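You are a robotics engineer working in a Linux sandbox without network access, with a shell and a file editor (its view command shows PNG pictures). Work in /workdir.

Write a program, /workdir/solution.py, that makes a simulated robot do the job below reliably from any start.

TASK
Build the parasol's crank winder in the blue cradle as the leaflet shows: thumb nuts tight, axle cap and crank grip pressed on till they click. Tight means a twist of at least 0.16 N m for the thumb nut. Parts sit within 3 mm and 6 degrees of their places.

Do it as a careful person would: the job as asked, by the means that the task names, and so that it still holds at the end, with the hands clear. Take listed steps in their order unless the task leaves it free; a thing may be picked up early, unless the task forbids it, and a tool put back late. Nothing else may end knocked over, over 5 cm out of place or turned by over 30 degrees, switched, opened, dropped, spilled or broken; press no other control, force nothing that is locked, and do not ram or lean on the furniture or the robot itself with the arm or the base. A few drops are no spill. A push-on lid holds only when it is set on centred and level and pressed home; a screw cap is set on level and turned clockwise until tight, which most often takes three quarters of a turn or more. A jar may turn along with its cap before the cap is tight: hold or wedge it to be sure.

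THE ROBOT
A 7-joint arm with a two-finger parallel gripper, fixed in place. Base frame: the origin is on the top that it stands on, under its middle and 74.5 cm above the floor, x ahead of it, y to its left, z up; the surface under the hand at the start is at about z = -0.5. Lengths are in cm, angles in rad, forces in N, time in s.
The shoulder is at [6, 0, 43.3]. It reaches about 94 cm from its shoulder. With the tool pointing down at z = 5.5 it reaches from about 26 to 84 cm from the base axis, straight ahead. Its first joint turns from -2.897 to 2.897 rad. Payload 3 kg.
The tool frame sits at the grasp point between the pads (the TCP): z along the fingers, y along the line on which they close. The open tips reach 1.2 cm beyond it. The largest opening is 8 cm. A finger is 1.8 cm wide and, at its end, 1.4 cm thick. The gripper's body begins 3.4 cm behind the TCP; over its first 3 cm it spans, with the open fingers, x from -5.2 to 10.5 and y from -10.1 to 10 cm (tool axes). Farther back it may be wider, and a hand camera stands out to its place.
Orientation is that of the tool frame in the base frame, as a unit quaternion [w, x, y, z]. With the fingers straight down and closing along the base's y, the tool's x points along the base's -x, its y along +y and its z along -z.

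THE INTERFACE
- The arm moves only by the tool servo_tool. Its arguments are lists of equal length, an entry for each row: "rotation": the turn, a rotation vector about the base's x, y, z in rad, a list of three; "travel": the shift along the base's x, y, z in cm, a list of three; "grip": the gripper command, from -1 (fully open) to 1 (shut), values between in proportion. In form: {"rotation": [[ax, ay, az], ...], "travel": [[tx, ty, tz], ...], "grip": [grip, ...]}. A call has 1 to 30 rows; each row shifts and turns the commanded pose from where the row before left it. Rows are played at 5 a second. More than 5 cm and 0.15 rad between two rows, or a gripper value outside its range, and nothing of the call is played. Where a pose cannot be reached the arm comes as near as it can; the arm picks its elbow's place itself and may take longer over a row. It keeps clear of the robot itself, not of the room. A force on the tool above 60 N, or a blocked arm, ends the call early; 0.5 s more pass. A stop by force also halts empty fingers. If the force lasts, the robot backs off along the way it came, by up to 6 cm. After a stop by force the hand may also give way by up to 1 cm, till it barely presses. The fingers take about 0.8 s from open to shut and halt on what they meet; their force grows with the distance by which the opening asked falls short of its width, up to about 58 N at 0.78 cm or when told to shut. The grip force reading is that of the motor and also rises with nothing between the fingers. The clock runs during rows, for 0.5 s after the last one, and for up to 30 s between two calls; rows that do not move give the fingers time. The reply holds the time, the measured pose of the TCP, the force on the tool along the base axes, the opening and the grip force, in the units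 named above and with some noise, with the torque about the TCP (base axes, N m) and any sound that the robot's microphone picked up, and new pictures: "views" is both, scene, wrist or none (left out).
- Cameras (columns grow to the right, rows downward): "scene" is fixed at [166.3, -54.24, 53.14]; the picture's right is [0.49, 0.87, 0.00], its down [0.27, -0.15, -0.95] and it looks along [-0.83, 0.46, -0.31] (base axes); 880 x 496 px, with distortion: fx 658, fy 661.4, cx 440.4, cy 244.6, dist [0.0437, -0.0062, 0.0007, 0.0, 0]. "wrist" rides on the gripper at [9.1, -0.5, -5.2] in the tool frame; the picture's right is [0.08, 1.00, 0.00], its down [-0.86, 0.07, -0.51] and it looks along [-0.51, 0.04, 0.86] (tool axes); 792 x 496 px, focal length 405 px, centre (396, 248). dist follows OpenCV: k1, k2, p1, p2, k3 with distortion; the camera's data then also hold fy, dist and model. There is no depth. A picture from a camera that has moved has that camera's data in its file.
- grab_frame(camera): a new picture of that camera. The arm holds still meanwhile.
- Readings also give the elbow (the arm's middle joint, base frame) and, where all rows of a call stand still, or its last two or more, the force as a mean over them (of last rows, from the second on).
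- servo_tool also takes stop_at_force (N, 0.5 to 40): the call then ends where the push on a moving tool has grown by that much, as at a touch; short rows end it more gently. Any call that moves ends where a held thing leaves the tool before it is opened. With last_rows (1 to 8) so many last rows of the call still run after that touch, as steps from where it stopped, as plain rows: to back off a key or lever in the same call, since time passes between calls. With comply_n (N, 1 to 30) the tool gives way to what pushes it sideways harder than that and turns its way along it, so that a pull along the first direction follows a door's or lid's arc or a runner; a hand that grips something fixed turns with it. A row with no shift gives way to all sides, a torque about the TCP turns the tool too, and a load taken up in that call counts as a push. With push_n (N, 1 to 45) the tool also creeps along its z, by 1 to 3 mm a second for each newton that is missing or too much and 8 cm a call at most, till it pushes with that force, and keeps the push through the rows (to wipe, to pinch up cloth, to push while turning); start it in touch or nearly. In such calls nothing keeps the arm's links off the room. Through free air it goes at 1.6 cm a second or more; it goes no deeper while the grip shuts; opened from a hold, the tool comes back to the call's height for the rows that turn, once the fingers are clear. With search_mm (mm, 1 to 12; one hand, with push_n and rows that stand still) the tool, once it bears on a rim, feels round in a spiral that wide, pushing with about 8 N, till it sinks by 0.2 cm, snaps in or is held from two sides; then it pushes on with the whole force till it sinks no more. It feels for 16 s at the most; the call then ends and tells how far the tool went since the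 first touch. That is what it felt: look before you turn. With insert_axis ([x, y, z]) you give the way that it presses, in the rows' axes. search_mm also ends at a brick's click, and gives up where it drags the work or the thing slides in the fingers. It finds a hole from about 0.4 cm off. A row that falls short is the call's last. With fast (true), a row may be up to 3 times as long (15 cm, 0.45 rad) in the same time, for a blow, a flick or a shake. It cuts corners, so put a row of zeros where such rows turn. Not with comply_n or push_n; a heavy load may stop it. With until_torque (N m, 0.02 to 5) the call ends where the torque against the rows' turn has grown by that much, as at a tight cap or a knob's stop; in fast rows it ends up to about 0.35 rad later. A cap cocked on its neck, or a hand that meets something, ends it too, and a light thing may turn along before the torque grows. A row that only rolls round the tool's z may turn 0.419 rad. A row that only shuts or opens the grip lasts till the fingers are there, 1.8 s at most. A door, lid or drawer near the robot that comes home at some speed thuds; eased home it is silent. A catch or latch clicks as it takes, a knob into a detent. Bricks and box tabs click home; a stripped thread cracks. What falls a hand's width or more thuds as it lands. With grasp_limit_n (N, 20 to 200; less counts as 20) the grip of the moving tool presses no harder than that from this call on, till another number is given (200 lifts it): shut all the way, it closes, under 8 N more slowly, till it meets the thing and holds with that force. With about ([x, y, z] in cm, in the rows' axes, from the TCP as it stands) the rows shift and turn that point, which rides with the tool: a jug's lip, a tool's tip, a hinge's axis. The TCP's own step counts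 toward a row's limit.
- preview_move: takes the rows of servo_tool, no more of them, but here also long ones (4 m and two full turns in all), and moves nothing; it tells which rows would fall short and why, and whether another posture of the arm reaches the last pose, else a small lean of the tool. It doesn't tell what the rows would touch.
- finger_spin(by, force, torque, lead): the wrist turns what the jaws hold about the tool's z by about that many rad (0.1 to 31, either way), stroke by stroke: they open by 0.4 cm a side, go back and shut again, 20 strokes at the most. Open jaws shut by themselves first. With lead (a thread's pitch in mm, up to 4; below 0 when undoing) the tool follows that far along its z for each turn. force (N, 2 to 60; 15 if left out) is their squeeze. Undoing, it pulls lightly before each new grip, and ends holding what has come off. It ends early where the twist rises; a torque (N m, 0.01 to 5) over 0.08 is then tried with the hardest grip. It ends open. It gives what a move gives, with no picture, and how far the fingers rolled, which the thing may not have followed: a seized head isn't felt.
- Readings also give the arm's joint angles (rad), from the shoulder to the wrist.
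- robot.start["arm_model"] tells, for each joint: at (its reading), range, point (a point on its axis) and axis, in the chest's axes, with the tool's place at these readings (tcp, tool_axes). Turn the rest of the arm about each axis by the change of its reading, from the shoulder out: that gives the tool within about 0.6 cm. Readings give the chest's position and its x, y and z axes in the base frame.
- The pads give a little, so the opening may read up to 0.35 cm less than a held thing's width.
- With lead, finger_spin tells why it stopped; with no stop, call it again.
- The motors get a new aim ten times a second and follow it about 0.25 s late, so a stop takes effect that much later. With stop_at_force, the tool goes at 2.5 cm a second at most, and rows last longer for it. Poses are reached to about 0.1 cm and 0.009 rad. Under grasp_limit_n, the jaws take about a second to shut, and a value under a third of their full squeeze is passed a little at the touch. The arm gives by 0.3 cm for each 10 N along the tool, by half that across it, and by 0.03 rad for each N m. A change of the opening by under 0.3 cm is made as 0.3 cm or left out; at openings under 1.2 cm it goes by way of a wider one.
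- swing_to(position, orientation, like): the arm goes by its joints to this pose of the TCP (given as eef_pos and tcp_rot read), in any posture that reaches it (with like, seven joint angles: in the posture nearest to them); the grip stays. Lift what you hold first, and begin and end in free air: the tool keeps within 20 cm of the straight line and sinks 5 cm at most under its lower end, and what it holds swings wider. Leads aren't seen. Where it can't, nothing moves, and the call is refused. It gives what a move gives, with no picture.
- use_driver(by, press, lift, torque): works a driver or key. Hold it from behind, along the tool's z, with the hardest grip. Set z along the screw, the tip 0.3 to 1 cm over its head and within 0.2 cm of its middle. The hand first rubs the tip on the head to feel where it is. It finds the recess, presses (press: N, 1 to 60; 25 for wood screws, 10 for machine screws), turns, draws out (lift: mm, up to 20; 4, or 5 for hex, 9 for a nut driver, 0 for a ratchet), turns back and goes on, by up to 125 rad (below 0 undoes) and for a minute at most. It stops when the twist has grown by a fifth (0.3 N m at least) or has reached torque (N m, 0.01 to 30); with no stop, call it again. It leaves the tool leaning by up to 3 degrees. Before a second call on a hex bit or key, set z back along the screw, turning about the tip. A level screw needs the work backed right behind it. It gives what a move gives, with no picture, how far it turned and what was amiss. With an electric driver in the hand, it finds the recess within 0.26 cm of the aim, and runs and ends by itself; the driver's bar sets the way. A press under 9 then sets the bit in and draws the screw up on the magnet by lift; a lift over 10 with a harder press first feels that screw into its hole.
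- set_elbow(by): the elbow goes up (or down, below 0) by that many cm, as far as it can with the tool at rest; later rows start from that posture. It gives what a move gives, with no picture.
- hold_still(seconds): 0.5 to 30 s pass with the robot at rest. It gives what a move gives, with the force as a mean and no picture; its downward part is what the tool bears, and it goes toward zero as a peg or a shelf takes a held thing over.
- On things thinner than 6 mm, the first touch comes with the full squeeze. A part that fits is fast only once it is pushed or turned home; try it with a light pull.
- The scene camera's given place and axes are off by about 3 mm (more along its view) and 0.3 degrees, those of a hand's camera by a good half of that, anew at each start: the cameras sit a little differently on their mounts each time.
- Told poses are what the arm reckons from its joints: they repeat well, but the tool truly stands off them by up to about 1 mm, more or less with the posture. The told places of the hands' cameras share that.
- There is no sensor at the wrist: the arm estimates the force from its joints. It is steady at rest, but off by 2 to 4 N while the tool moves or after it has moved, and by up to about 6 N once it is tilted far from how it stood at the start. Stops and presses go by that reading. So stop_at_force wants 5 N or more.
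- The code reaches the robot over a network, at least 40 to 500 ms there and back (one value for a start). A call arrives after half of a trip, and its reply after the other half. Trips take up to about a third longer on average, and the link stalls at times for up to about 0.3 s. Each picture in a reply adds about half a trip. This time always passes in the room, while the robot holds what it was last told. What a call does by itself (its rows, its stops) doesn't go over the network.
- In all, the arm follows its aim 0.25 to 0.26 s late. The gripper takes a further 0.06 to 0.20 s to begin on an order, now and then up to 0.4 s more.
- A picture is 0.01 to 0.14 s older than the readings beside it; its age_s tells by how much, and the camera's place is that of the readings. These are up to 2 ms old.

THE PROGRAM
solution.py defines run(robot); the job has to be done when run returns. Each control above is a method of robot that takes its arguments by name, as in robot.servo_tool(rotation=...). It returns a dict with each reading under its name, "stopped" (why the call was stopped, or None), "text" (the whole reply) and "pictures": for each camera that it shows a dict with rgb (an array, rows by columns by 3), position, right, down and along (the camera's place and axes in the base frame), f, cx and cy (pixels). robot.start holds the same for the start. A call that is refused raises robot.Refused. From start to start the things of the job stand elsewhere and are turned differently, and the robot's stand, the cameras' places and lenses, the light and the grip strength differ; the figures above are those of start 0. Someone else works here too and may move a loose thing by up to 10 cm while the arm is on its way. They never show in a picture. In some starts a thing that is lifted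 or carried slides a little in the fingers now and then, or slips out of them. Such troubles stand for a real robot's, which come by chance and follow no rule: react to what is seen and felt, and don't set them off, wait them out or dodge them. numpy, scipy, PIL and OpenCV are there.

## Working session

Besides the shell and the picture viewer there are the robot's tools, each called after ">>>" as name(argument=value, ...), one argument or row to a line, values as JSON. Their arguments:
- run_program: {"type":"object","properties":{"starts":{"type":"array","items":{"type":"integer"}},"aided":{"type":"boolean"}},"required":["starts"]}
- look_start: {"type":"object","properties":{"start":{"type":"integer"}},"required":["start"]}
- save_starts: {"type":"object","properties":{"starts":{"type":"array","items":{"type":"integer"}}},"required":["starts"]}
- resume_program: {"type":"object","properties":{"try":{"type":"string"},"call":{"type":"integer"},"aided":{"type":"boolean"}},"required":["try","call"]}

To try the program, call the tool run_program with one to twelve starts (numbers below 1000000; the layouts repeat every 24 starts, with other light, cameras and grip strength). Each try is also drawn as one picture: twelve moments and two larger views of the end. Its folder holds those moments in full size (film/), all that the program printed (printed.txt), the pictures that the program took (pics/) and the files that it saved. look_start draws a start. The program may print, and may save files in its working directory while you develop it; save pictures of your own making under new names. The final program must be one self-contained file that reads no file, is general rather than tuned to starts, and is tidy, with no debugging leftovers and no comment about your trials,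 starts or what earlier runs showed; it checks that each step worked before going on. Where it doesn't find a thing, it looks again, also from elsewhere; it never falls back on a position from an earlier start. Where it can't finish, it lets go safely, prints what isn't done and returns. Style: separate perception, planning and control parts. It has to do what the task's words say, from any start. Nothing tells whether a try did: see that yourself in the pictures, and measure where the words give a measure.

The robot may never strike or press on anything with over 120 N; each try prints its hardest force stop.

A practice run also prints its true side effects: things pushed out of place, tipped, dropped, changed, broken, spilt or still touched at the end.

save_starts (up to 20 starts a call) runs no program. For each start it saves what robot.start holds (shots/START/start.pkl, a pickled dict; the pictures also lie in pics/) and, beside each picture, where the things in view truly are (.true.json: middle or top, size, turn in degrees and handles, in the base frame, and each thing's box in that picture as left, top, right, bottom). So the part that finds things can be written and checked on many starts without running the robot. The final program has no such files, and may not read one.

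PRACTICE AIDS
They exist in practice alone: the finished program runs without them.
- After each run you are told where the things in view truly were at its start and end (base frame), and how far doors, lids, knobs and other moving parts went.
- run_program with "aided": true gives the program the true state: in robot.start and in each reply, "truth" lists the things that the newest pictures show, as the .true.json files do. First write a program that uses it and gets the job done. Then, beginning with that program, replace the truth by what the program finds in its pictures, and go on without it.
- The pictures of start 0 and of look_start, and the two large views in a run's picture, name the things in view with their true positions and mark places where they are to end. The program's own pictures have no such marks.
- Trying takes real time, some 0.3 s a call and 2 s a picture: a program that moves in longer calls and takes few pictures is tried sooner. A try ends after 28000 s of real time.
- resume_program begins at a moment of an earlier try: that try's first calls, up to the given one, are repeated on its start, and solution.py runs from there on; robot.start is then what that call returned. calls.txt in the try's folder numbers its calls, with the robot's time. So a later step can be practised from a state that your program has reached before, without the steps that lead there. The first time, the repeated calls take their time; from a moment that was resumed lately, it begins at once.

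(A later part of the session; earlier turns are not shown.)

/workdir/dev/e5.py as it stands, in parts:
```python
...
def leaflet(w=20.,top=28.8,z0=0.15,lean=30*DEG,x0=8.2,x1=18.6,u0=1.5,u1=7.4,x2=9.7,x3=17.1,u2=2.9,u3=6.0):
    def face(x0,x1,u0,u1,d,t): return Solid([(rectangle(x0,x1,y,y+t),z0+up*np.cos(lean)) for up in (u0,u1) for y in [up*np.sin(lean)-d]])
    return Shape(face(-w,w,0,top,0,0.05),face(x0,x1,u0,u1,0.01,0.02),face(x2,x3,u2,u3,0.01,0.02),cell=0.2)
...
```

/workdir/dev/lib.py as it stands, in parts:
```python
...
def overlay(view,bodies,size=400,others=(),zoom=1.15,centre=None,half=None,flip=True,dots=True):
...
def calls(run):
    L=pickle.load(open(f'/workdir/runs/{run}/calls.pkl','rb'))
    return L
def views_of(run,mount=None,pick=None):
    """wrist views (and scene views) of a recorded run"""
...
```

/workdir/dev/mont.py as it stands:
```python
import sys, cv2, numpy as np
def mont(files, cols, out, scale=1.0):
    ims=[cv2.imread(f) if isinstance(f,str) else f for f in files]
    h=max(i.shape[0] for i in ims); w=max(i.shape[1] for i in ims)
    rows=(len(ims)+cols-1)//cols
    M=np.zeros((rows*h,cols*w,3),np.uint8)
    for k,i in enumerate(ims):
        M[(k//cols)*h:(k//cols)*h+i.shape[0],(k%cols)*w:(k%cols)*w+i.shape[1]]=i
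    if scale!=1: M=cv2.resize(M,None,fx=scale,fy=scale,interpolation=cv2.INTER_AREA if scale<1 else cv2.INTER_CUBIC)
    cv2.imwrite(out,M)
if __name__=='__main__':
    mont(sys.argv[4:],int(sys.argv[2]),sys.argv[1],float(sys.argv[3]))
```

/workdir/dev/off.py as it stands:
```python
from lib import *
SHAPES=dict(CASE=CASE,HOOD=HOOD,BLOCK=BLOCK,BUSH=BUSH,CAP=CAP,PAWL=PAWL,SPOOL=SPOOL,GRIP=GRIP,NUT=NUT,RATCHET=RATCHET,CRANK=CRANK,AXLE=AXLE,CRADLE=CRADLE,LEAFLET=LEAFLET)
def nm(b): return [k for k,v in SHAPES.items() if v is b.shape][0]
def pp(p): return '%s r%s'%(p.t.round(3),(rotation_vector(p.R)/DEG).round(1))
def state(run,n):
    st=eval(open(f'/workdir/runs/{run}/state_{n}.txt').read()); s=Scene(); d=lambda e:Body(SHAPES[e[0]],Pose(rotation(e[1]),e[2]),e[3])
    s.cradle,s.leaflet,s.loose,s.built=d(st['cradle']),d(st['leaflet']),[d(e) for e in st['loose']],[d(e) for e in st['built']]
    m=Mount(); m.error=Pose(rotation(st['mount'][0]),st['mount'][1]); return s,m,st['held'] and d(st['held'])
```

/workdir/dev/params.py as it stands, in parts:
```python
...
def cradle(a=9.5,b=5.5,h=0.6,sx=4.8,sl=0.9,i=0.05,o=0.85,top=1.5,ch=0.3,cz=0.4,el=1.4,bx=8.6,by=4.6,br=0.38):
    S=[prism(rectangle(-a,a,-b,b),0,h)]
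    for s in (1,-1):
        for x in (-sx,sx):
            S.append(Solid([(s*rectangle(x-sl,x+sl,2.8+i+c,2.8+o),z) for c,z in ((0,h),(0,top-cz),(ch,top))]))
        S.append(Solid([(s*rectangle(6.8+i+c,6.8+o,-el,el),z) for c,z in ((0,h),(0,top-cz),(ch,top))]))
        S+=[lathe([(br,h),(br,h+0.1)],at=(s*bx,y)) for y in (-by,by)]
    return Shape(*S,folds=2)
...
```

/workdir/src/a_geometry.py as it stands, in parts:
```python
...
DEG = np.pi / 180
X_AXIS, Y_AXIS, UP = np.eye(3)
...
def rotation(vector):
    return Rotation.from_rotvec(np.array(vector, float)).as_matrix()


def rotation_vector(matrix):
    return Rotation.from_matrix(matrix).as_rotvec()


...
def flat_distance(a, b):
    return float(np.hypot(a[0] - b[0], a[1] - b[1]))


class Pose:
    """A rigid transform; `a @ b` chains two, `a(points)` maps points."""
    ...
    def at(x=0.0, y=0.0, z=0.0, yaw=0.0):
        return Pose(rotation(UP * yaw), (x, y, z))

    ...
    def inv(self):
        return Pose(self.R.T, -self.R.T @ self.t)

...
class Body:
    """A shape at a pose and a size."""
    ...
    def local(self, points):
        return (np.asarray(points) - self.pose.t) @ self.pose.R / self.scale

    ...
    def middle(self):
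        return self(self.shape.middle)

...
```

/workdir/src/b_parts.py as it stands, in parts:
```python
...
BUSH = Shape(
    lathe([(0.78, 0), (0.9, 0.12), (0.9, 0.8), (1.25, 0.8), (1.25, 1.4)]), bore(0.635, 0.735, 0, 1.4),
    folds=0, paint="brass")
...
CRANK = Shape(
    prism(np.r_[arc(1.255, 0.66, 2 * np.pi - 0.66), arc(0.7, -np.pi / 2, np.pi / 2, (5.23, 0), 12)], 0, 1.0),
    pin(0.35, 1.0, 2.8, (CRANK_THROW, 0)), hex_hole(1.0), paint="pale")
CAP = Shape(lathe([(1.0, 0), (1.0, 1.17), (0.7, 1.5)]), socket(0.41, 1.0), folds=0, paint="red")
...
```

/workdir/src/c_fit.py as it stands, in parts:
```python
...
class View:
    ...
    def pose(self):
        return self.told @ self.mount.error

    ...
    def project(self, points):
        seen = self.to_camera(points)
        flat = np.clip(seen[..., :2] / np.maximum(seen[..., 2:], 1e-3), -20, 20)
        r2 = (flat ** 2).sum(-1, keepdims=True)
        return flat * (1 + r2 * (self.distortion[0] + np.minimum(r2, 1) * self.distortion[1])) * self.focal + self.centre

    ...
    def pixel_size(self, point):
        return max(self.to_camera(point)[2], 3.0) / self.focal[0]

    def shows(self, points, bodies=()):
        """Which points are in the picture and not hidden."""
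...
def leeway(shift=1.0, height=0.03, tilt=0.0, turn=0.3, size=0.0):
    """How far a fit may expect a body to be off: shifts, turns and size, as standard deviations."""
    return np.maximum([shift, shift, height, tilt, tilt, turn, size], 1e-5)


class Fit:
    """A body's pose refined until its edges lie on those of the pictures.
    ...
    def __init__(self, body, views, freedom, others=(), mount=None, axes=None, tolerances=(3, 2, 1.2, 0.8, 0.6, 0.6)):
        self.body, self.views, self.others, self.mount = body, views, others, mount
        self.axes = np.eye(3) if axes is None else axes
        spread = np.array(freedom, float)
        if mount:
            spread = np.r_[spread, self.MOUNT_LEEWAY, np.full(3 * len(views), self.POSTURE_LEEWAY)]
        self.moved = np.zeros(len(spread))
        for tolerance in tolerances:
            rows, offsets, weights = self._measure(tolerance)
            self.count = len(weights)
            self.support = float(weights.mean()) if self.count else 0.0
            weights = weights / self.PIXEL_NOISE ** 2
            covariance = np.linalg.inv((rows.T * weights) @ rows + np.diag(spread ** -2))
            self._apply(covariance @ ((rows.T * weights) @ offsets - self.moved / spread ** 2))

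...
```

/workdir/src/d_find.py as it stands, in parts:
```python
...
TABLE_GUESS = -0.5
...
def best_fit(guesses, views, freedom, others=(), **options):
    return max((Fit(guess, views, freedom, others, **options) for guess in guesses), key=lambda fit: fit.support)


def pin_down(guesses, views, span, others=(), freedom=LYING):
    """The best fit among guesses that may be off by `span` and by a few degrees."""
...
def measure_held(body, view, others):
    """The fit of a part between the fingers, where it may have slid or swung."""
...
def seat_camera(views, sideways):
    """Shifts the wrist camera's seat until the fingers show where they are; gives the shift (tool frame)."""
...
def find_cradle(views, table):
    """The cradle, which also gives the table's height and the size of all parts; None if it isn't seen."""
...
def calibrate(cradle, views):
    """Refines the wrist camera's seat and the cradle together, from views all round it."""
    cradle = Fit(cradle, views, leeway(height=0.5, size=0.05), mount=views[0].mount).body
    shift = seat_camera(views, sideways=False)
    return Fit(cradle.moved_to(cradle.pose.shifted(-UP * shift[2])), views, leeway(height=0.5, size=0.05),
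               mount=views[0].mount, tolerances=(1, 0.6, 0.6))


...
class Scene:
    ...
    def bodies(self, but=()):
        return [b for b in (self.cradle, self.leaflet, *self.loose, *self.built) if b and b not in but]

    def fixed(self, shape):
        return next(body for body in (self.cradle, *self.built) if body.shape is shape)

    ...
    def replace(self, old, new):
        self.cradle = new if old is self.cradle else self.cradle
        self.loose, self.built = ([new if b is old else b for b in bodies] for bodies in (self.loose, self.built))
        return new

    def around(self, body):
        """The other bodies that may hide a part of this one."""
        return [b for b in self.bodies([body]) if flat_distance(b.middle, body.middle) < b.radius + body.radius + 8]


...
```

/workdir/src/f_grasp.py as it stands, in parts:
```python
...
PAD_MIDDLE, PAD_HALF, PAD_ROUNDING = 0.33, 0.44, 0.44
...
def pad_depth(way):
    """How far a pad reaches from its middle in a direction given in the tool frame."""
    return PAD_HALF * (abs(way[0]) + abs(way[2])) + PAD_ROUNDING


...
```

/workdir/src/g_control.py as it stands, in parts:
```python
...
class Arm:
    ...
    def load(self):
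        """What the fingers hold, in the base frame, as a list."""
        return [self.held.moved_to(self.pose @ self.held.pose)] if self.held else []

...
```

View /workdir/view/a.png

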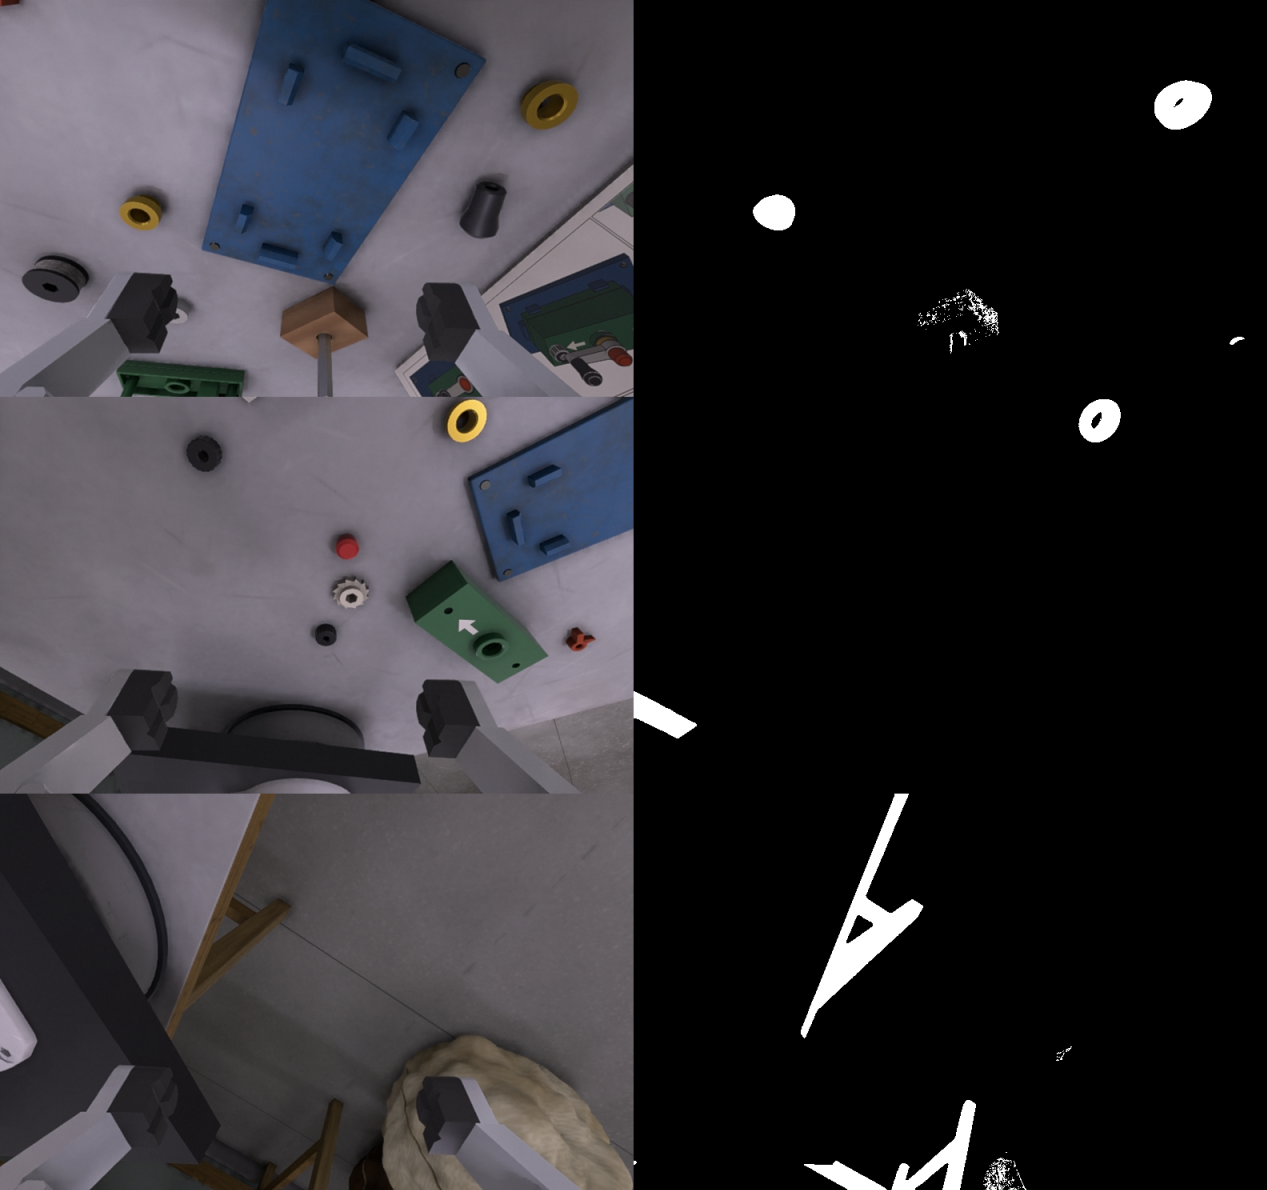

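```bash
cd /workdir/dev && cat > v3.py <<'E'
from off import *
run='031_start5'; s,m,_=state(run,68)
print('mount',pp(m.error))
W,_=views_of(run,m,pick=range(3,22))
for v in W[:8]:
    f=Fit(s.cradle,[v],leeway(height=0.01))
    j=best_fit([v.blockers[0]],[v],leeway(shift=0.3,height=0.3,turn=0),axes=v.tool.R,tolerances=(5,3,2,1,0.7))
    print(v.n,'%.2f'%f.support,pp(s.cradle.pose.inv@f.body.pose),'jaws %.2f'%j.support,v.tool.inv(j.body.pose.t))
b=Body(BUSH,Pose.at(49.8,-3.8,s.table),s.scale)
for v in W:
    if v.shows(b.middle,[*s.bodies(),*v.blockers])[0]:
        f=pin_down([b],[v],0.8); print(v.n,'%.2f'%f.support,f.body.pose.t)
print([t for t in W[3].truth if 'cradle' in t['name']])
E
python3 v3.py; grep -h "cradle " /workdir/runs/0[23]*/log.txt | grep -v host | cut -c1-110
```

```text
mount [-0.368 -0.193 -0.058] r[-0.1  0.6 -0. ]
3 0.73 [-0.028 -0.079 -0.   ] r[0. 0. 0.] jaws 0.69 [ 0.02  -0.037 -0.009]
4 0.68 [ 0.076 -0.043 -0.003] r[ 0.  0. -0.] jaws 0.58 [ 0.043 -0.085 -0.043]
5 0.68 [-0.026  0.016 -0.003] r[ 0.   0.  -0.1] jaws 0.48 [ 0.033 -0.081 -0.001]
6 0.62 [ 0.017  0.003 -0.016] r[ 0.  -0.   0.1] jaws 0.66 [ 0.048 -0.083 -0.026]
7 0.79 [-0.     0.001 -0.001] r[ 0. -0. -0.] jaws 0.65 [ 0.051 -0.102  0.06 ]
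8 0.71 [-0.026  0.042  0.002] r[ 0.  0. -0.] jaws 0.50 [ 0.026 -0.088  0.021]
9 0.76 [-0.02   0.024  0.018] r[ 0.  0. -0.] jaws 0.63 [ 0.006 -0.065  0.006]
10 0.74 [ 0.029 -0.001  0.022] r[0. 0. 0.] jaws 0.61 [ 0.023 -0.074 -0.041]
4 0.70 [49.773 -3.589 -0.597]
5 0.68 [49.784 -3.582 -0.596]
8 0.78 [49.842 -3.421 -0.569]
9 0.74 [49.824 -3.219 -0.602]
10 0.77 [49.717 -3.448 -0.612]
11 0.67 [49.959 -3.71  -0.59 ]
12 0.53 [49.952 -3.686 -0.575]
14 0.68 [49.764 -3.108 -0.596]
[]
[8 p10] cradle 0.73 [57.657 12.274 -0.507] 1.00 [-0.19  -0.227 -0.021]
[8 p10] cradle 0.72 [ 48.202 -29.991  -0.403] 0.93 [-0.184 -0.23   0.19 ]
[8 p10] cradle 0.73 [43.617 22.04  -0.125] 1.07 [-0.124 -0.174 -0.082]
[8 p10] cradle 0.77 [47.011 20.51  -0.425] 1.00 [-0.238 -0.047 -0.289]
[10 p10] cradle 0.72 [ 48.183 -29.999  -0.394] 0.93 [-0.183 -0.219  0.178]
[9 p10] cradle 0.73 [43.616 22.034 -0.135] 1.07 [-0.128 -0.176 -0.082]
[10 p10] cradle 0.78 [47.023 20.508 -0.446] 1.00 [-0.266 -0.034 -0.29 ]
[9 p10] cradle 0.70 [47.765 13.772 -0.155] 1.08 [-0.141 -0.127 -0.091]
[10 p10] cradle 0.74 [ 18.179 -47.06   -0.721] 1.01 [-0.024  0.019 -0.046]
[10 p10] cradle 0.76 [47.048 20.488 -0.482] 1.00 [-0.044  0.022  0.029]
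[9 p10] cradle 0.72 [ 48.308 -30.064  -0.327] 0.93 [-0.212 -0.162  0.067]
[9 p10] cradle 0.70 [47.186 22.381 -0.876] 1.07 [-0.126 -0.09  -0.212]
[10 p10] cradle 0.70 [ 48.602 -17.795  -0.592] 1.08 [-0.368 -0.193 -0.058]
```

```bash
cd /workdir/dev && cat > v4.py <<'E'
from off import *
from scipy.optimize import least_squares
import glob,re
NAMES={'BUSH':'brass bush','NUT':'thumb nut','CAP':'red axle cap','SPOOL':'cord spool','RATCHET':'ratchet wheel','BLOCK':'wooden axle block','HOOD':'green hood','CASE':'green winder case'}
for run in sys.argv[1:]:
    n=min(int(re.findall(r'state_(\d+)',f)[0]) for f in glob.glob(f'/workdir/runs/{run}/state_*.txt'))
    s,m,_=state(run,n); L=calls(run); npic=sum(c[0]=='grab_frame' for c in L[:n+1])
    W,_=views_of(run,m,pick=range(3,npic+1)); obs=[]; B=[b for b in s.loose if nm(b) in NAMES]+[s.cradle]; T=[]
    print(run,'f',W[0].focal,W[0].distortion,W[0].centre,'mount',pp(m.error))
    truth=[t for v in W for t in v.truth]
    for i,b in enumerate(B):
        c=[t for t in truth if t['name']==NAMES.get(nm(b))]
        T.append(min([t['centre'] for t in c],key=lambda c:flat_distance(c,b.middle)) if c else b.middle)
        for k,v in enumerate(W):
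            if v.shows(b(b.shape.bulk),[*s.around(b),*v.blockers]).mean()>0.95:
                f=pin_down([b],[v],0.8,s.around(b))
                if f.support>0.55: obs.append((i,k,v.project(f.body.middle)))
    def res(x,pr=True):
        m.error=Pose(rotation(x[3:6]),x[:3]); P=x[7:].reshape(-1,3)
        return np.r_[np.concatenate([(W[k].project(P[i])-W[k].centre)*(1+x[6])+W[k].centre-p for i,k,p in obs]),(x[2]-m0[2])*30]
    m0=np.r_[m.error.t,rotation_vector(m.error.R),0]
    x0=np.r_[m0,np.ravel([b.middle for b in B])]
    print('rms0',res(x0).std(),len(obs)); r=least_squares(res,x0,loss='soft_l1'); print('rms',res(r.x).std(),pp(m.error),r.x[6])
    d=r.x[7:].reshape(-1,3)-T; print('new',d[:-1].mean(0),d[:-1].std(0),'cradle moves',d[-1]); d=x0[7:].reshape(-1,3)-T; print('old',d[:-1].mean(0),d[:-1].std(0))
E
python3 v4.py 031_start5 031_start2 031_start4
```

```text
031_start5 f [394.9 394.9] [0. 0.] [395.5 247.5] mount [-0.368 -0.193 -0.058] r[-0.1  0.6 -0. ]
rms0 1.7706477193582442 57
rms 0.611813010219944 [-0.252 -0.257 -0.058] r[-0.   0.1  0.3] 0.008536060268325301
new [-6.028  1.026  0.066] [18.625  3.288  0.58 ] cradle moves [-0.001 -0.027 -0.196]
old [-6.019  1.102  0.135] [18.202  2.962  0.156]
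031_start2 f [353.2 353.2] [0. 0.] [395.5 247.5] mount [-0.024  0.019 -0.046] r[ 0.1 -0.1 -0.1]
rms0 0.45571381137951117 76
rms 0.2099114583627574 [-0.025  0.089 -0.046] r[ 0.2 -0.1  0. ] 0.0008033600488489391
new [50.441 90.969 32.898] [151.207 272.901  98.425] cradle moves [-0.01  -0.     0.087]
old [0.053 0.006 0.034] [0.059 0.042 0.038]
031_start4 f [365.3 365.3] [0. 0.] [395.5 247.5] mount [-0.126 -0.09  -0.212] r[-0.  -0.  -0.1]
rms0 0.23164593925934826 72
rms 0.18795743011653623 [-0.118 -0.074 -0.212] r[-0.  -0.  -0.1] 7.41529655532959e-05
new [-34.638  85.895  77.928] [103.812 257.557 233.411] cradle moves [0.001 0.002 0.018]
old [-0.029  0.051  0.097] [0.039 0.03  0.037]
```

```bash
cd /workdir/dev && python3 - <<'E'
import re
s=open('v4.py').read()
s=s.replace("if nm(b) in NAMES]","if nm(b) in NAMES and nm(b)!='BLOCK' and flat_distance(b.middle,s.cradle.middle)<55]")
s+='''    e=res(r.x)[:-1].reshape(-1,2); O=np.array([o[:2] for o in obs])
    if len(sys.argv)==2:
      for k,v in enumerate(W): print(v.n,v.tool.t.round(0),[(nm(B[O[j,0]])[:3],*e[j].round(1).tolist()) for j in np.flatnonzero(O[:,1]==k)])
      print([(nm(b),(p-t).round(2)) for b,p,t in zip(B,r.x[7:].reshape(-1,3),T)])
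'''
open('v4.py','w').write(s)
E
python3 v4.py 031_start5
```

```text
031_start5 f [394.9 394.9] [0. 0.] [395.5 247.5] mount [-0.368 -0.193 -0.058] r[-0.1  0.6 -0. ]
rms0 1.7477852912261798 56
rms 0.6171758182093027 [-0.252 -0.257 -0.058] r[-0.   0.1  0.3] 0.008536056692226589
new [ 0.03   0.114 -0.122] [0.053 0.023 0.099] cradle moves [-0.001 -0.027 -0.196]
old [0.033 0.083 0.092] [0.1   0.127 0.083]
3 [ 33. -24.  42.] [('CAS', 1.1, -0.3), ('BUS', 1.2, -1.2), ('SPO', 1.4, -0.6), ('CRA', 2.4, -1.2)]
4 [ 39. -15.  42.] [('CAS', 0.5, 0.2), ('BUS', 1.0, -0.6), ('SPO', 1.0, -0.0), ('CRA', 1.8, -0.5)]
5 [42. -4. 42.] [('BUS', 0.3, 0.6), ('CAP', 1.0, 0.5), ('NUT', 1.4, 0.0)]
6 [ 50. -15.  13.] [('BUS', -0.1, 0.2), ('SPO', -0.2, -0.7), ('CRA', 0.8, 0.5)]
7 [ 49. -20.  24.] [('CAS', -0.6, -0.1), ('BUS', -0.3, -0.4), ('SPO', -0.2, -0.4)]
8 [ 46. -17.  13.] [('BUS', -1.1, 0.1), ('SPO', -0.6, 0.2)]
9 [ 47. -21.  13.] [('CAP', 0.3, -1.1), ('CRA', 0.7, -1.1)]
10 [ 52. -20.  13.] [('HOO', 0.9, -0.0), ('BUS', -0.4, -0.5), ('NUT', 0.3, 0.2), ('NUT', 0.6, 0.5), ('RAT', 0.8, 0.3)]
11 [49.  8. 21.] [('CAP', 0.5, 0.5), ('NUT', 0.4, 0.4), ('NUT', 0.2, 0.8), ('RAT', 0.2, 0.5)]
12 [42.  6. 21.] [('HOO', -0.6, -0.3), ('CAP', -0.0, -0.2), ('NUT', -0.3, -0.2), ('NUT', -0.4, 0.3), ('RAT', -0.3, -0.1)]
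13 [42.  6. 21.] [('CAP', -0.1, 0.2), ('NUT', -0.5, -0.2), ('NUT', -0.5, 0.3), ('RAT', -0.3, 0.3)]
14 [ 28. -30.  21.] [('HOO', -0.0, 0.6), ('BUS', -0.6, -0.2), ('SPO', -0.1, -0.0), ('NUT', -0.3, -0.1), ('RAT', -0.2, 0.2), ('CRA', -0.7, 0.6)]
15 [ 24. -40.  21.] [('BUS', -1.0, 0.0), ('CAP', -0.3, 0.5), ('SPO', -0.9, 0.1), ('NUT', -0.4, -0.1), ('NUT', -0.7, -0.2), ('RAT', -0.3, -0.1)]
16 [ 55. -42.  21.] [('CAS', -0.3, -0.6)]
17 [ 69. -17.  21.] []
18 [ 69. -17.  21.] [('CAS', 0.2, 0.7), ('BUS', -0.4, 0.6), ('SPO', 0.0, 0.3)]
19 [ 60. -47.  21.] [('CAS', 0.2, -0.1)]
20 [ 28. -30.  21.] []
21 [ 24. -40.  21.] []
[('HOOD', array([ 0.08,  0.09, -0.06])), ('CASE', array([ 0.07,  0.12, -0.2 ])), ('BUSH', array([ 0.06,  0.14, -0.25])), ('CAP', array([0.05, 0.07, 0.  ])), ('SPOOL', array([ 0.08,  0.12, -0.28])), ('NUT', array([-0.07,  0.13, -0.06])), ('NUT', array([-0.04,  0.11, -0.05])), ('RATCHET', array([ 0.02,  0.13, -0.08])), ('CRADLE', array([-0.  , -0.03, -0.2 ]))]
```

```bash
cd /workdir/dev && cat > v5.py <<'E'
exec(open("lib.py").read()); exec(open("off.py").read().replace("from lib import *",""))
from scipy.optimize import least_squares
import glob,re,os
NAMES={'BUSH':'brass bush','NUT':'thumb nut','CAP':'red axle cap','SPOOL':'cord spool','RATCHET':'ratchet wheel','HOOD':'green hood','CASE':'green winder case'}
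def variant(name,s,m,W):
    m.error=Pose(); seat_camera(W[:3],sideways=True)
    cr=find_cradle(W[3:8],TABLE_GUESS)
    a,b,n=name
    Fit.POSTURE=(a,b)
    return calibrate(cr,W[:n]).body
src=open('/workdir/src/c_fit.py').read().replace("np.full(3 * len(views), self.POSTURE_LEEWAY)","np.repeat([self.POSTURE[0]+self.POSTURE[1]*max(0,np.linalg.norm(v.tool.t-body.middle)-13) for v in views],3)")
exec(src)
for run in sys.argv[1:]:
    n=min(int(re.findall(r'state_(\d+)',f)[0]) for f in glob.glob(f'/workdir/runs/{run}/state_*.txt'))
    s,m,_=state(run,n); L=calls(run); npic=sum(c[0]=='grab_frame' for c in L[:n+1]); del L
    W,_=views_of(run,m,pick=range(3,npic+1)); obs=[]; B=[b for b in s.loose if nm(b) in NAMES and flat_distance(b.middle,s.cradle.middle)<55]; T=[]
    truth=[t for v in W for t in v.truth]
    for i,b in enumerate(B):
        c=[t for t in truth if t['name']==NAMES.get(nm(b))]
        T.append(min([t['centre'] for t in c],key=lambda c:flat_distance(c,b.middle)) if c else b.middle)
        for k,v in enumerate(W):
            if v.shows(b(b.shape.bulk),[*s.around(b),*v.blockers]).mean()>0.95:
                f=pin_down([b],[v],0.8,s.around(b))
                if f.support>0.55: obs.append((i,k,v.project(f.body.middle)))
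    print(run)
    for name in [(0.015,0,8),(0.015,0.002,8),(0.015,0,99),(0.015,0.002,99),(0.02,0.004,99)]:
        cr=variant(name,s,m,W); x0=np.ravel([b.middle for b in B])
        def res(x): P=x.reshape(-1,3); return np.r_[np.concatenate([W[k].project(P[i])-p for i,k,p in obs]),(x-x0)*0.3]
        r=least_squares(res,x0,loss='soft_l1'); d=r.x.reshape(-1,3)-T
        jw=np.median([v.tool.inv(best_fit([v.blockers[0]],[v],leeway(shift=0.3,height=0.3,turn=0),axes=v.tool.R,tolerances=(5,3,2,1,0.7)).body.pose.t) for v in W[3:8]],0)
        lows=np.median([p[2]-(b.middle[2]-b.lowest) for p,b in zip(r.x.reshape(-1,3),B)])-cr.pose.t[2]
        print(' ',name,'rms %.2f'%r.fun[:2*len(obs)].std(),pp(m.error),'err',np.median(d,0).round(2),(1.5*np.median(np.abs(d-np.median(d,0)),0)).round(2),'jaws',jw.round(2),'low %.2f'%lows,flush=True)
E
(python3 v5.py 031_start5 031_start2 031_start4 > /tmp/a1 &  python3 v5.py 031_start1 031_start27 031_start35 > /tmp/a2; wait); cat /tmp/a1 /tmp/a2 | sed 's/  */ /g'
```

```text
031_start5
 (0.015, 0, 8) rms 1.75 [-0.368 -0.193 -0.058] r[-0.1 0.6 -0. ] err [0.04 0.05 0.17] [0.22 0.15 0.08] jaws [ 0.03 -0.08 0.01] low 0.12
 (0.015, 0.002, 8) rms 1.12 [-0.268 -0.161 -0.034] r[-0.1 0.3 0. ] err [0.03 0.09 0.17] [0.17 0.09 0.09] jaws [-0.01 -0.04 0.01] low 0.06
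 (0.015, 0, 99) rms 0.76 [-0.259 -0.139 -0.015] r[-0.1 0.2 0.2] err [0.05 0.11 0.21] [0.07 0.07 0.09] jaws [-0.03 -0.06 0.01] low 0.06
 (0.015, 0.002, 99) rms 0.66 [-0.193 -0.146 -0.014] r[-0.1 0.1 0.2] err [0.05 0.12 0.21] [0.05 0.04 0.11] jaws [-0.03 -0.03 0.01] low 0.05
 (0.02, 0.004, 99) rms 0.69 [-0.186 -0.144 -0.013] r[-0.1 0. 0.2] err [0.05 0.13 0.21] [0.05 0.03 0.1 ] jaws [-0.03 -0.02 0.01] low 0.05
031_start2
 (0.015, 0, 8) rms 0.39 [-0.024 0.019 -0.046] r[ 0.1 -0.1 -0.1] err [0.02 0.02 0.08] [0.08 0.01 0.02] jaws [ 0.02 -0. 0.01] low 0.09
 (0.015, 0.002, 8) rms 0.48 [-0.017 -0.011 -0.06 ] r[ 0.1 -0.1 -0.1] err [0.03 0.02 0.06] [0.09 0.02 0.03] jaws [0.05 0. 0.01] low 0.12
 (0.015, 0, 99) rms 0.23 [-0.001 0.051 -0.03 ] r[ 0.1 -0.1 0. ] err [0.02 0. 0.09] [0.04 0.04 0.03] jaws [-0.01 -0. 0. ] low 0.05
 (0.015, 0.002, 99) rms 0.27 [ 0.004 0.031 -0.033] r[ 0.1 -0.1 -0. ] err [0.02 0. 0.11] [0.06 0.03 0.03] jaws [0. 0. 0.01] low 0.08
 (0.02, 0.004, 99) rms 0.28 [ 0.004 0.021 -0.036] r[ 0. -0.1 -0. ] err [0.02 0. 0.11] [0.06 0.03 0.02] jaws [0.01 0. 0.01] low 0.09
031_start4
 (0.015, 0, 8) rms 0.21 [-0.126 -0.09 -0.212] r[-0. -0. -0.1] err [-0.04 0.04 0.14] [0.06 0.03 0.07] jaws [-0.02 0. 0. ] low 0.07
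 (0.015, 0.002, 8) rms 0.21 [-0.119 -0.087 -0.205] r[-0.1 -0. -0.1] err [-0.03 0.04 0.15] [0.04 0.03 0.06] jaws [-0.03 0.01 0. ] low 0.05
 (0.015, 0, 99) rms 0.20 [-0.125 -0.071 -0.213] r[-0. -0. -0.1] err [-0.04 0.04 0.15] [0.05 0.03 0.07] jaws [-0.03 0.01 -0.01] low 0.05
 (0.015, 0.002, 99) rms 0.20 [-0.123 -0.072 -0.209] r[-0. -0. -0.1] err [-0.04 0.04 0.15] [0.05 0.03 0.06] jaws [-0.04 0.01 -0.01] low 0.05
 (0.02, 0.004, 99) rms 0.21 [-0.121 -0.076 -0.21 ] r[-0. -0. -0.1] err [-0.03 0.04 0.16] [0.05 0.03 0.05] jaws [-0.03 0.01 -0.01] low 0.05
031_start1
 (0.015, 0, 8) rms 0.23 [-0.141 -0.127 -0.091] r[-0. -0.1 -0.1] err [ 0.04 -0.01 0.12] [0.06 0.02 0.07] jaws [-0.01 -0.01 0.02] low 0.08
 (0.015, 0.002, 8) rms 0.24 [-0.139 -0.141 -0.094] r[-0.1 -0.1 -0.1] err [ 0.05 -0.01 0.14] [0.07 0.02 0.07] jaws [-0. -0.01 0.02] low 0.10
 (0.015, 0, 99) rms 0.18 [-0.149 -0.105 -0.075] r[ 0. -0.1 -0.1] err [ 0.05 -0. 0.12] [0.06 0.03 0.06] jaws [-0.04 -0.01 0.02] low 0.03
 (0.015, 0.002, 99) rms 0.23 [-0.155 -0.122 -0.078] r[-0.1 -0.1 -0.1] err [ 0.05 -0. 0.14] [0.05 0.03 0.06] jaws [-0.03 -0.01 0.02] low 0.05
 (0.02, 0.004, 99) rms 0.23 [-0.154 -0.122 -0.078] r[-0.1 -0.1 -0.1] err [0.05 0. 0.15] [0.04 0.03 0.06] jaws [-0.03 -0.01 0.02] low 0.05
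031_start27
 (0.015, 0, 8) rms 0.25 [-0.044 0.022 0.029] r[-0. 0. -0.1] err [0.06 0. 0.12] [0.06 0.04 0.04] jaws [-0.01 -0.01 -0.01] low 0.12
 (0.015, 0.002, 8) rms 0.32 [-0.025 0.012 0.03 ] r[-0. -0. -0.] err [0.07 0. 0.14] [0.08 0.04 0.02] jaws [-0. -0.01 -0.01] low 0.12
 (0.015, 0, 99) rms 0.16 [-0.046 0.066 0.046] r[ 0. 0. -0.1] err [0.07 0.01 0.13] [0.06 0.02 0.03] jaws [-0.05 -0.02 -0.02] low 0.06
 (0.015, 0.002, 99) rms 0.21 [-0.04 0.053 0.048] r[-0. 0. -0.1] err [0.06 0.02 0.15] [0.07 0.01 0.02] jaws [-0.04 -0.02 -0.01] low 0.06
 (0.02, 0.004, 99) rms 0.24 [-0.036 0.05 0.047] r[-0. 0. -0.] err [0.06 0.02 0.15] [0.05 0.01 0.02] jaws [-0.04 -0.02 -0.01] low 0.07
031_start35
 (0.015, 0, 8) rms 0.33 [-0.212 -0.162 0.067] r[-0.1 0. 0.2] err [0.02 0.05 0.16] [0.04 0.06 0.06] jaws [-0.01 0. -0.01] low 0.08
 (0.015, 0.002, 8) rms 0.53 [-0.21 -0.213 0.039] r[-0.1 0. 0.1] err [0.02 0.06 0.15] [0.05 0.12 0.08] jaws [ 0.04 0.01 -0.01] low 0.15
 (0.015, 0, 99) rms 0.29 [-0.204 -0.137 0.086] r[-0. -0. 0.2] err [0.02 0.05 0.15] [0.03 0.05 0.06] jaws [-0.04 0. 0. ] low 0.04
 (0.015, 0.002, 99) rms 0.33 [-0.195 -0.157 0.08 ] r[-0.1 -0. 0.2] err [0.02 0.05 0.16] [0.03 0.04 0.05] jaws [-0.02 0.01 -0. ] low 0.07
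 (0.02, 0.004, 99) rms 0.34 [-0.194 -0.163 0.076] r[-0.1 -0. 0.2] err [0.02 0.05 0.16] [0.03 0.04 0.07] jaws [-0.02 0.01 -0. ] low 0.08
```

```bash
cd /workdir/dev && python3 - <<'E'
import json,glob,numpy as np
np.set_printoptions(suppress=True,precision=1,linewidth=200)
R=[]
for f in glob.glob('/workdir/shots/*/pics/000_scene.true.json'):
    T=json.load(open(f))['things']; s=int(f.split('/')[3])
    lf=[t for t in T if t['name']=='leaflet']
    if not lf: continue
    lf=lf[0]; P=np.array([t['centre'][:2] for t in T if t['name'] in ('green winder case','brass bush','hex axle','cord spool','ratchet wheel','red pawl','green hood','crank arm','thumb nut','red axle cap','crank grip')])
    if len(P)<8: continue
    a=np.radians(lf['yaw']); x=np.array([np.cos(a),np.sin(a)]); y=np.array([-x[1],x[0]]); d=(P-lf['centre'][:2])
    u,v=d@x,d@y
    if abs(u.mean())>abs(v.mean()): u,v=v,u
    v=-v*np.sign(v.mean())
    R.append((s%24,np.abs(u).max(),v.min(),v.max(),np.linalg.norm(P-(6,0),axis=1).min(),np.linalg.norm(P-(6,0),axis=1).max(),P[:,0].min()))
R=np.array(R); print(len(R)); print(R.min(0),R.max(0)); print(np.percentile(R,[5,50,95],axis=0))
E
cat > v6.py <<'E'
exec(open("lib.py").read()); exec(open("off.py").read().replace("from lib import *",""))
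import types
run='031_start5'
for st,picks,at in ((68,range(3,22),(-14.9,-21.5,0)),(127,(33,34,35),(5.2,-38.4,0)),(144,(38,39,40),(-6.7,-16.7,0)),(166,(45,46,47),(-23.7,1.9,0))):
    s,m,_=state(run,st); W,_=views_of(run,m,pick=picks); at=np.array(at,float)
    print(at,s.leaflet.local(at),[(v.n,v.pose.t.round(0),round(v.pixel_size(at),3)) for v in W if v.shows(at,v.blockers)[0]])
E
python3 v6.py
```

```text
90
[  0.   28.2 -55.8 -20.5  17.   72.3  -2.9] [ 23.   43.1 -42.6  -3.3  33.   85.5  33.1]
[[  1.   29.7 -55.2 -17.3  17.2  73.3   2.3]
 [ 12.   35.6 -48.6 -11.3  23.4  80.6  20.7]
 [ 22.   43.  -43.5  -3.4  31.7  84.4  31. ]]
[-14.9 -21.5   0. ] [-36.343 -59.937   0.474] [(20, array([ 35., -25.,  27.]), np.float64(0.109)), (21, array([ 31., -37.,  27.]), np.float64(0.106))]
[  5.2 -38.4   0. ] [-13.353 -57.365   0.474] [(33, array([-28., -16.,  23.]), np.float64(0.105))]
[ -6.7 -16.7   0. ] [-34.429 -51.788   0.474] [(38, array([  7., -53.,  23.]), np.float64(0.106)), (39, array([ -9., -45.,  23.]), np.float64(0.07))]
[-23.7   1.9   0. ] [-56.623 -51.349   0.474] [(47, array([-17., -34.,  25.]), np.float64(0.095))]
```

```bash
cd /workdir && for r in 031_start1 031_start35 031_start4; do dev/lg $r | sed -n '/===== axle cap/,$p' | grep -v "push\|direct\|closed\|measure\|search S"| cut -c1-150; done
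```

```text
[332 p96] ===== axle cap STATE 557
[343 p100] held .57 159 [-.12 .01 .05] r[-.1 -. .1]
[343 p100] host HOOD .68 460 [-.02 .01 .01] r[. -. .]
[349 p100] lowered [-. -.02 .17] drop .00 False
[361 p100] press [.16 -.02 .03] True
[364 p102] host HOOD .62 955 [.02 -.01 .01] r[. . -.1]
[364 p102] check .58 .58 [-.02 -.04 .11] r[. . -.1] free .58 [-.02 -.04 .12] r[.1 -.1 5.3]
[364 p102] ===== crank grip STATE 605
[366 p104] aside [-.47 -.48 1.62] r[-86.3 -15.1 -32.9] tilt 21.00 [71.78 15.54 .77] r[-49.9 -78.3 80.]
[377 p105] down [-. .01 .12]
[379 p105] ===== crank grip STATE 629
[389 p109] held .64 302 [.03 -.02 -.03] r[-. -.6 .1]
[389 p109] host CRANK .52 475 [.02 .1 -.08] r[-.2 -.3 -4.1]
[390 p110] held .68 293 [-.01 .02 .02] r[. -.1 -.1]
[390 p110] host CRANK .57 416 [.03 -.32 -.06] r[-.3 -.3 2.6]
[392 p110] lowered [-.02 -.04 1.99] drop .00 False
[393 p110] searched [.08 -.31 .22]
[401 p112] host CRANK .59 280 [-.02 .31 .08] r[-1.5 .9 -.4]
[401 p112] check .42 .42 [.06 -.04 .14] r[. . -.] free .58 [-.07 -.03 .19] r[-.1 2.6 -2.3]
[401 p112] ===== crank's turn STATE 667
[401 p112] swing -1.53
The winder is built.
[401 p112] ===== withdrawal STATE 667
real 1102 cpu 118 pics 112
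[349 p101] ===== axle cap STATE 587
[357 p105] held .65 135 [-.13 .02 .03] r[-. -.2 .1]
[357 p105] host HOOD .64 554 [.04 -.02 .03] r[-. -. -.1]
[363 p105] lowered [.05 -.1 .71] drop .00 False
[364 p105] searched [.04 -.2 .1]
[377 p105] press [.22 -.2 .04] True
[380 p107] host HOOD .53 1048 [.03 .02 .03] r[. . .2]
[380 p107] check .54 .54 [.17 -.04 .07] r[-. . .1] free .64 [.15 -.05 .06] r[-.4 1.5 -4.]
[380 p107] ===== crank grip STATE 633
[382 p109] aside [.07 -.44 2.25] r[-68.9 60.5 78.4] tilt 14.00 [50.74 -52.79 .49] r[-79.8 -25.2 16.3]
[388 p110] down [-.02 -.01 -.07]
[390 p110] ===== crank grip STATE 652
[398 p114] held .44 224 [.07 -.01 -.08] r[.1 -2.7 -2.1]
[398 p114] host CRANK .55 341 [-.03 -.04 -.05] r[.2 -.6 -.6]
[404 p114] lowered [-.04 -.03 .68] drop .00 False
[405 p114] searched [.65 .31 .15]
[418 p114] press [.08 -.04 -.03] True
[422 p116] host CRANK .71 350 [.04 .14 .02] r[.7 .5 7.4]
[422 p116] check .51 .51 [.08 .06 .07] r[-. . -.1] free .67 [-.04 .03 .07] r[-.3 2.4 5.8]
[422 p116] ===== crank's turn STATE 699
[422 p116] swing 6.47
[430 p118] host CRANK .68 344 [-.08 .03 -.04] r[.7 -.2 -7.5]
[430 p118] ===== crank's turn STATE 712
[430 p118] swing -1.05
The winder is built.
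[430 p118] ===== withdrawal STATE 712
real 1226 cpu 108 pics 118
[322 p98] ===== axle cap STATE 552
[330 p102] held .59 152 [-.15 -.01 .09] r[. -.7 .3]
[330 p102] host HOOD .76 536 [.01 -.01 -.] r[-. -. .]
[334 p102] lowered [.05 -.03 .01] drop .00 True
[341 p104] host HOOD .71 919 [-.06 .04 -.01] r[-. -. -.3]
[341 p104] check .59 .59 [.01 .05 .1] r[-. . .] free .64 [-.03 .04 .13] r[-1. 1.3 .2]
[341 p104] ===== crank grip STATE 585
[352 p108] held .73 227 [.03 -.02 -.06] r[. .1 .1]
[352 p108] host CRANK .51 261 [-.03 .01 .02] r[.6 .8 -.5]
[355 p108] lowered [.05 .01 .17] drop .00 False
[365 p108] press [.02 .05 .06] True
[368 p110] host CRANK .57 331 [-.06 .07 .03] r[2.7 -.2 -.5]
[368 p110] check .48 .48 [.08 .14 .03] r[-. . -.] free .63 [-.05 .14 .04] r[-. 2.4 1.2]
[368 p110] ===== crank's turn STATE 627
[368 p110] swing -1.24
The winder is built.
[368 p110] ===== withdrawal STATE 627
real 1100 cpu 122 pics 110
```

```bash
cd /workdir/dev && cat > v7.py <<'E'
from off import *
ims=[]
for run,st,picks in (('031_start1',629,[109,110]),('031_start35',652,[105,114]),('031_start4',585,[102,108])):
    s,m,_=state(run,st)
    W,_=views_of(run,m,pick=picks)
    b=s.fixed(CRANK)
    for v in W:
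        ims.append(overlay(v,[b],size=450,zoom=1.2,others=s.around(b)))
        print(v.n,b.pose.t,b.pose.yaw/DEG,b.tilt/DEG,v.tool.t,[(t['name'],t['centre'],t['yaw'],t['tilt']) for t in v.truth if t['name'] in('crank arm','crank grip','red axle cap','hex axle')])
cv2.imwrite('/workdir/view/a.png',np.vstack([np.hstack(ims[:3]),np.hstack(ims[3:])]))
E
python3 v7.py | sed 's/  */ /g'
```

```text
109 [48.438 14.154 8.264] -149.52812483606607 3.0015366760520563 [43.65 10.98 15.11] [('hex axle', [48.4, 14.1, 5.7], 90.0, 0), ('crank arm', [46.1, 12.8, 9.6], -150.0, 2), ('red axle cap', [48.3, 14.1, 10.1], 160.0, 0), ('crank grip', [43.5, 11.4, 14.1], -82.0, 1)]
110 [48.438 14.154 8.264] -149.52812483606607 3.0015366760520563 [43.44 11.18 15.08] [('hex axle', [48.4, 14.1, 5.7], 90.0, 0), ('crank arm', [46.1, 12.8, 9.6], -150.0, 2), ('red axle cap', [48.3, 14.1, 10.1], 160.0, 0), ('crank grip', [43.3, 11.6, 14.0], -86.0, 0)]
105 [ 47.984 -29.724 6.922] -47.623471823303966 2.843334956850386 [ 47.86 -29.69 11.19] [('hex axle', [47.9, -29.7, 4.7], 11.0, 1), ('crank arm', [49.5, -31.4, 8.1], -48.0, 4), ('red axle cap', [47.9, -29.7, 10.4], 3.0, 0), ('crank grip', [40.2, -32.8, 0.6], -138.0, 83)]
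114 [ 47.984 -29.724 6.922] -47.623471823303966 2.843334956850386 [ 51.01 -33.74 13.11] [('hex axle', [48.0, -29.7, 4.8], 11.0, 2), ('crank arm', [49.5, -31.6, 8.1], -50.0, 3), ('red axle cap', [48.0, -29.8, 8.5], 9.0, 2), ('crank grip', [51.3, -33.4, 12.0], -99.0, 3)]
102 [46.76 22.368 7.412] 2.218654547093766 2.089615332594992 [46.73 22.43 12.17] [('hex axle', [46.7, 22.4, 5.0], -58.0, 1), ('crank arm', [49.4, 22.5, 8.7], 2.0, 3), ('red axle cap', [46.7, 22.4, 11.3], 112.0, 0), ('crank grip', [73.4, 36.9, 0.3], -48.0, 83)]
108 [46.76 22.368 7.412] 2.218654547093766 2.089615332594992 [53.06 22.11 14.65] [('hex axle', [46.6, 22.4, 5.0], -58.0, 0), ('crank arm', [49.3, 22.5, 8.7], 1.0, 3), ('red axle cap', [46.7, 22.4, 9.3], 112.0, 0), ('crank grip', [52.4, 22.6, 13.2], -35.0, 0)]
```

View /workdir/view/a.png

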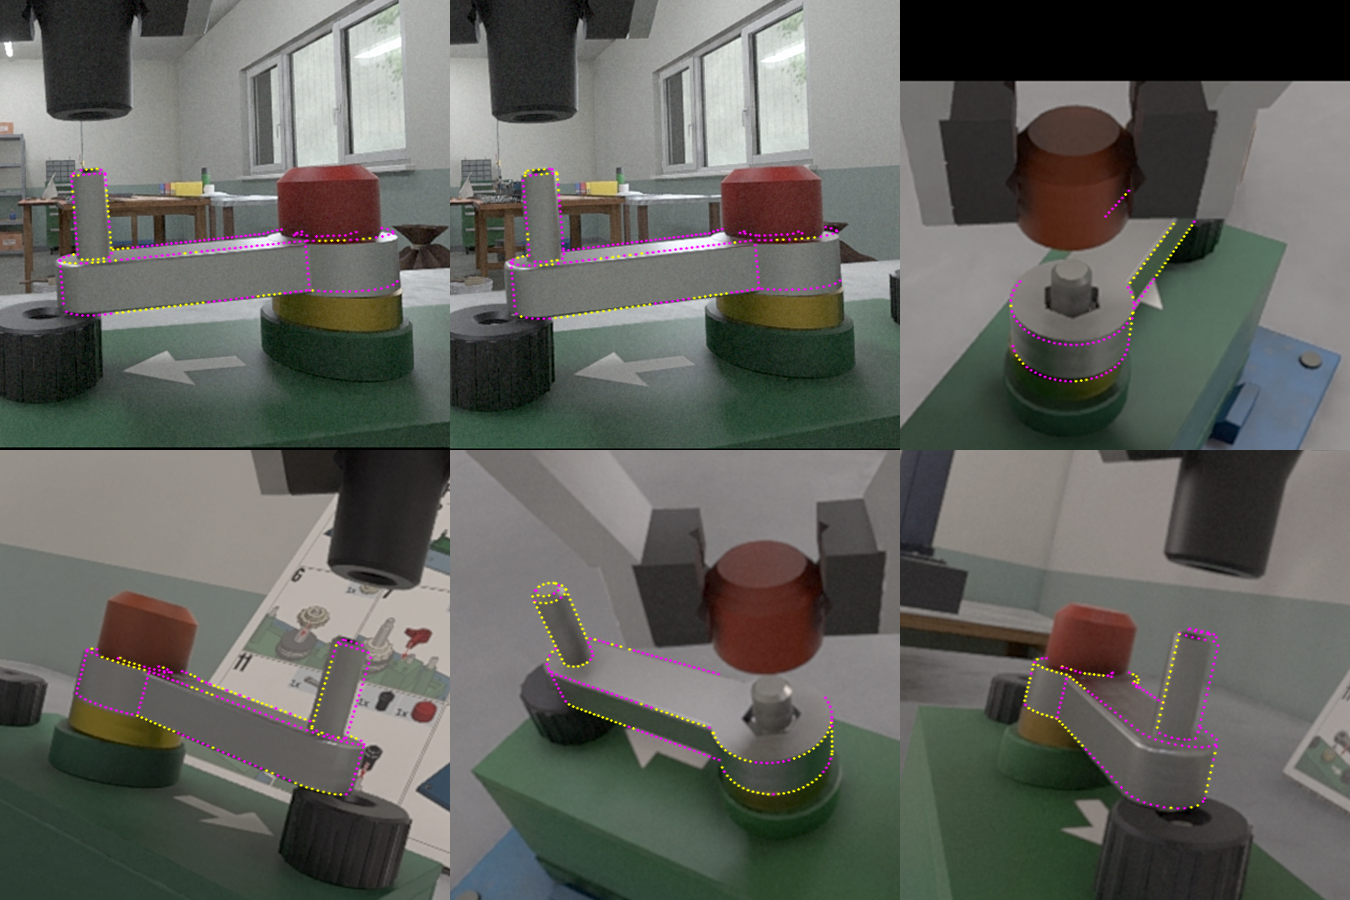

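```bash
cd /workdir/dev && cat > v8.py <<'E'
from off import *
ims=[]
for run,st,picks in (('031_start1',557,[100]),('031_start35',587,[105]),('031_start4',552,[102])):
    s,m,_=state(run,st)
    W,_=views_of(run,m,pick=picks); v=W[0]
    b=Body(CAP,Pose.at(*(v.tool.t-UP*(0.3*s.scale+pad_depth(UP)+PAD_MIDDLE))),s.scale)
    f=measure_held(b,v,s.built); print(f.support,v.tool.inv(f.body.pose.t),v.tool.inv(b.pose.t))
    ims.append(overlay(v,[f.body,v.blockers[0]],size=400,zoom=1.5))
    W,_=views_of(run,m,pick=[picks[0]-1]); v=W[0]; b=[b for b in s.loose if b.shape is CAP][0]
    f=pin_down([b],[v],0.8); print(f.support,v.tool.inv(f.body.pose.t),f.body.pose.t[2]-s.table)
    ims.append(overlay(v,[f.body],size=400,zoom=1.3))
cv2.imwrite('/workdir/view/a.png',np.vstack([np.hstack(ims[::2]),np.hstack(ims[1::2])]))
E
python3 v8.py | sed 's/  */ /g'; cd ..;  for r in 031_start1 031_start35 031_start4; do dev/lg $r | sed -n '/===== axle cap/,/===== crank/p' | grep  "closed\|measure"| cut -c1-150; done
```

```text
0.5985903692592421 [-0.101 0.017 1.573] [-0.009 -0.001 1.533]
0.7102117111423599 [-0.042 0.014 4.03 ] 0.008137385886413162
0.6640571850463911 [-0.184 0.012 1.473] [ 0.002 -0.006 1.488]
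0.7140020637477901 [-0.044 -0.064 3.933] 0.03754356770038736
0.6066839192824631 [-0.188 -0.008 1.623] [-0.007 0.007 1.53 ]
0.6876468459871955 [-0.297 0.011 4.109] -0.02194376884624616
[335 p98] measure .62 .62 moved [.05 -.03 .02] tilt .16 low .08
[341 p99] closed 2.00 want 2.15 [-.03 -.01 .02] r[-.1 .1 -.1]
[351 p103] measure .74 .74 moved [-.04 -.02 -.04] tilt .03 low .00
[356 p104] closed 1.68 want 1.85 [.04 .01 .05] r[. -.2 -.1]
[324 p100] measure .64 .64 moved [.02 .04 .06] tilt .09 low .08
[329 p101] closed 1.97 want 2.13 [.02 -.04 -.] r[-.1 -.1 .3]
```

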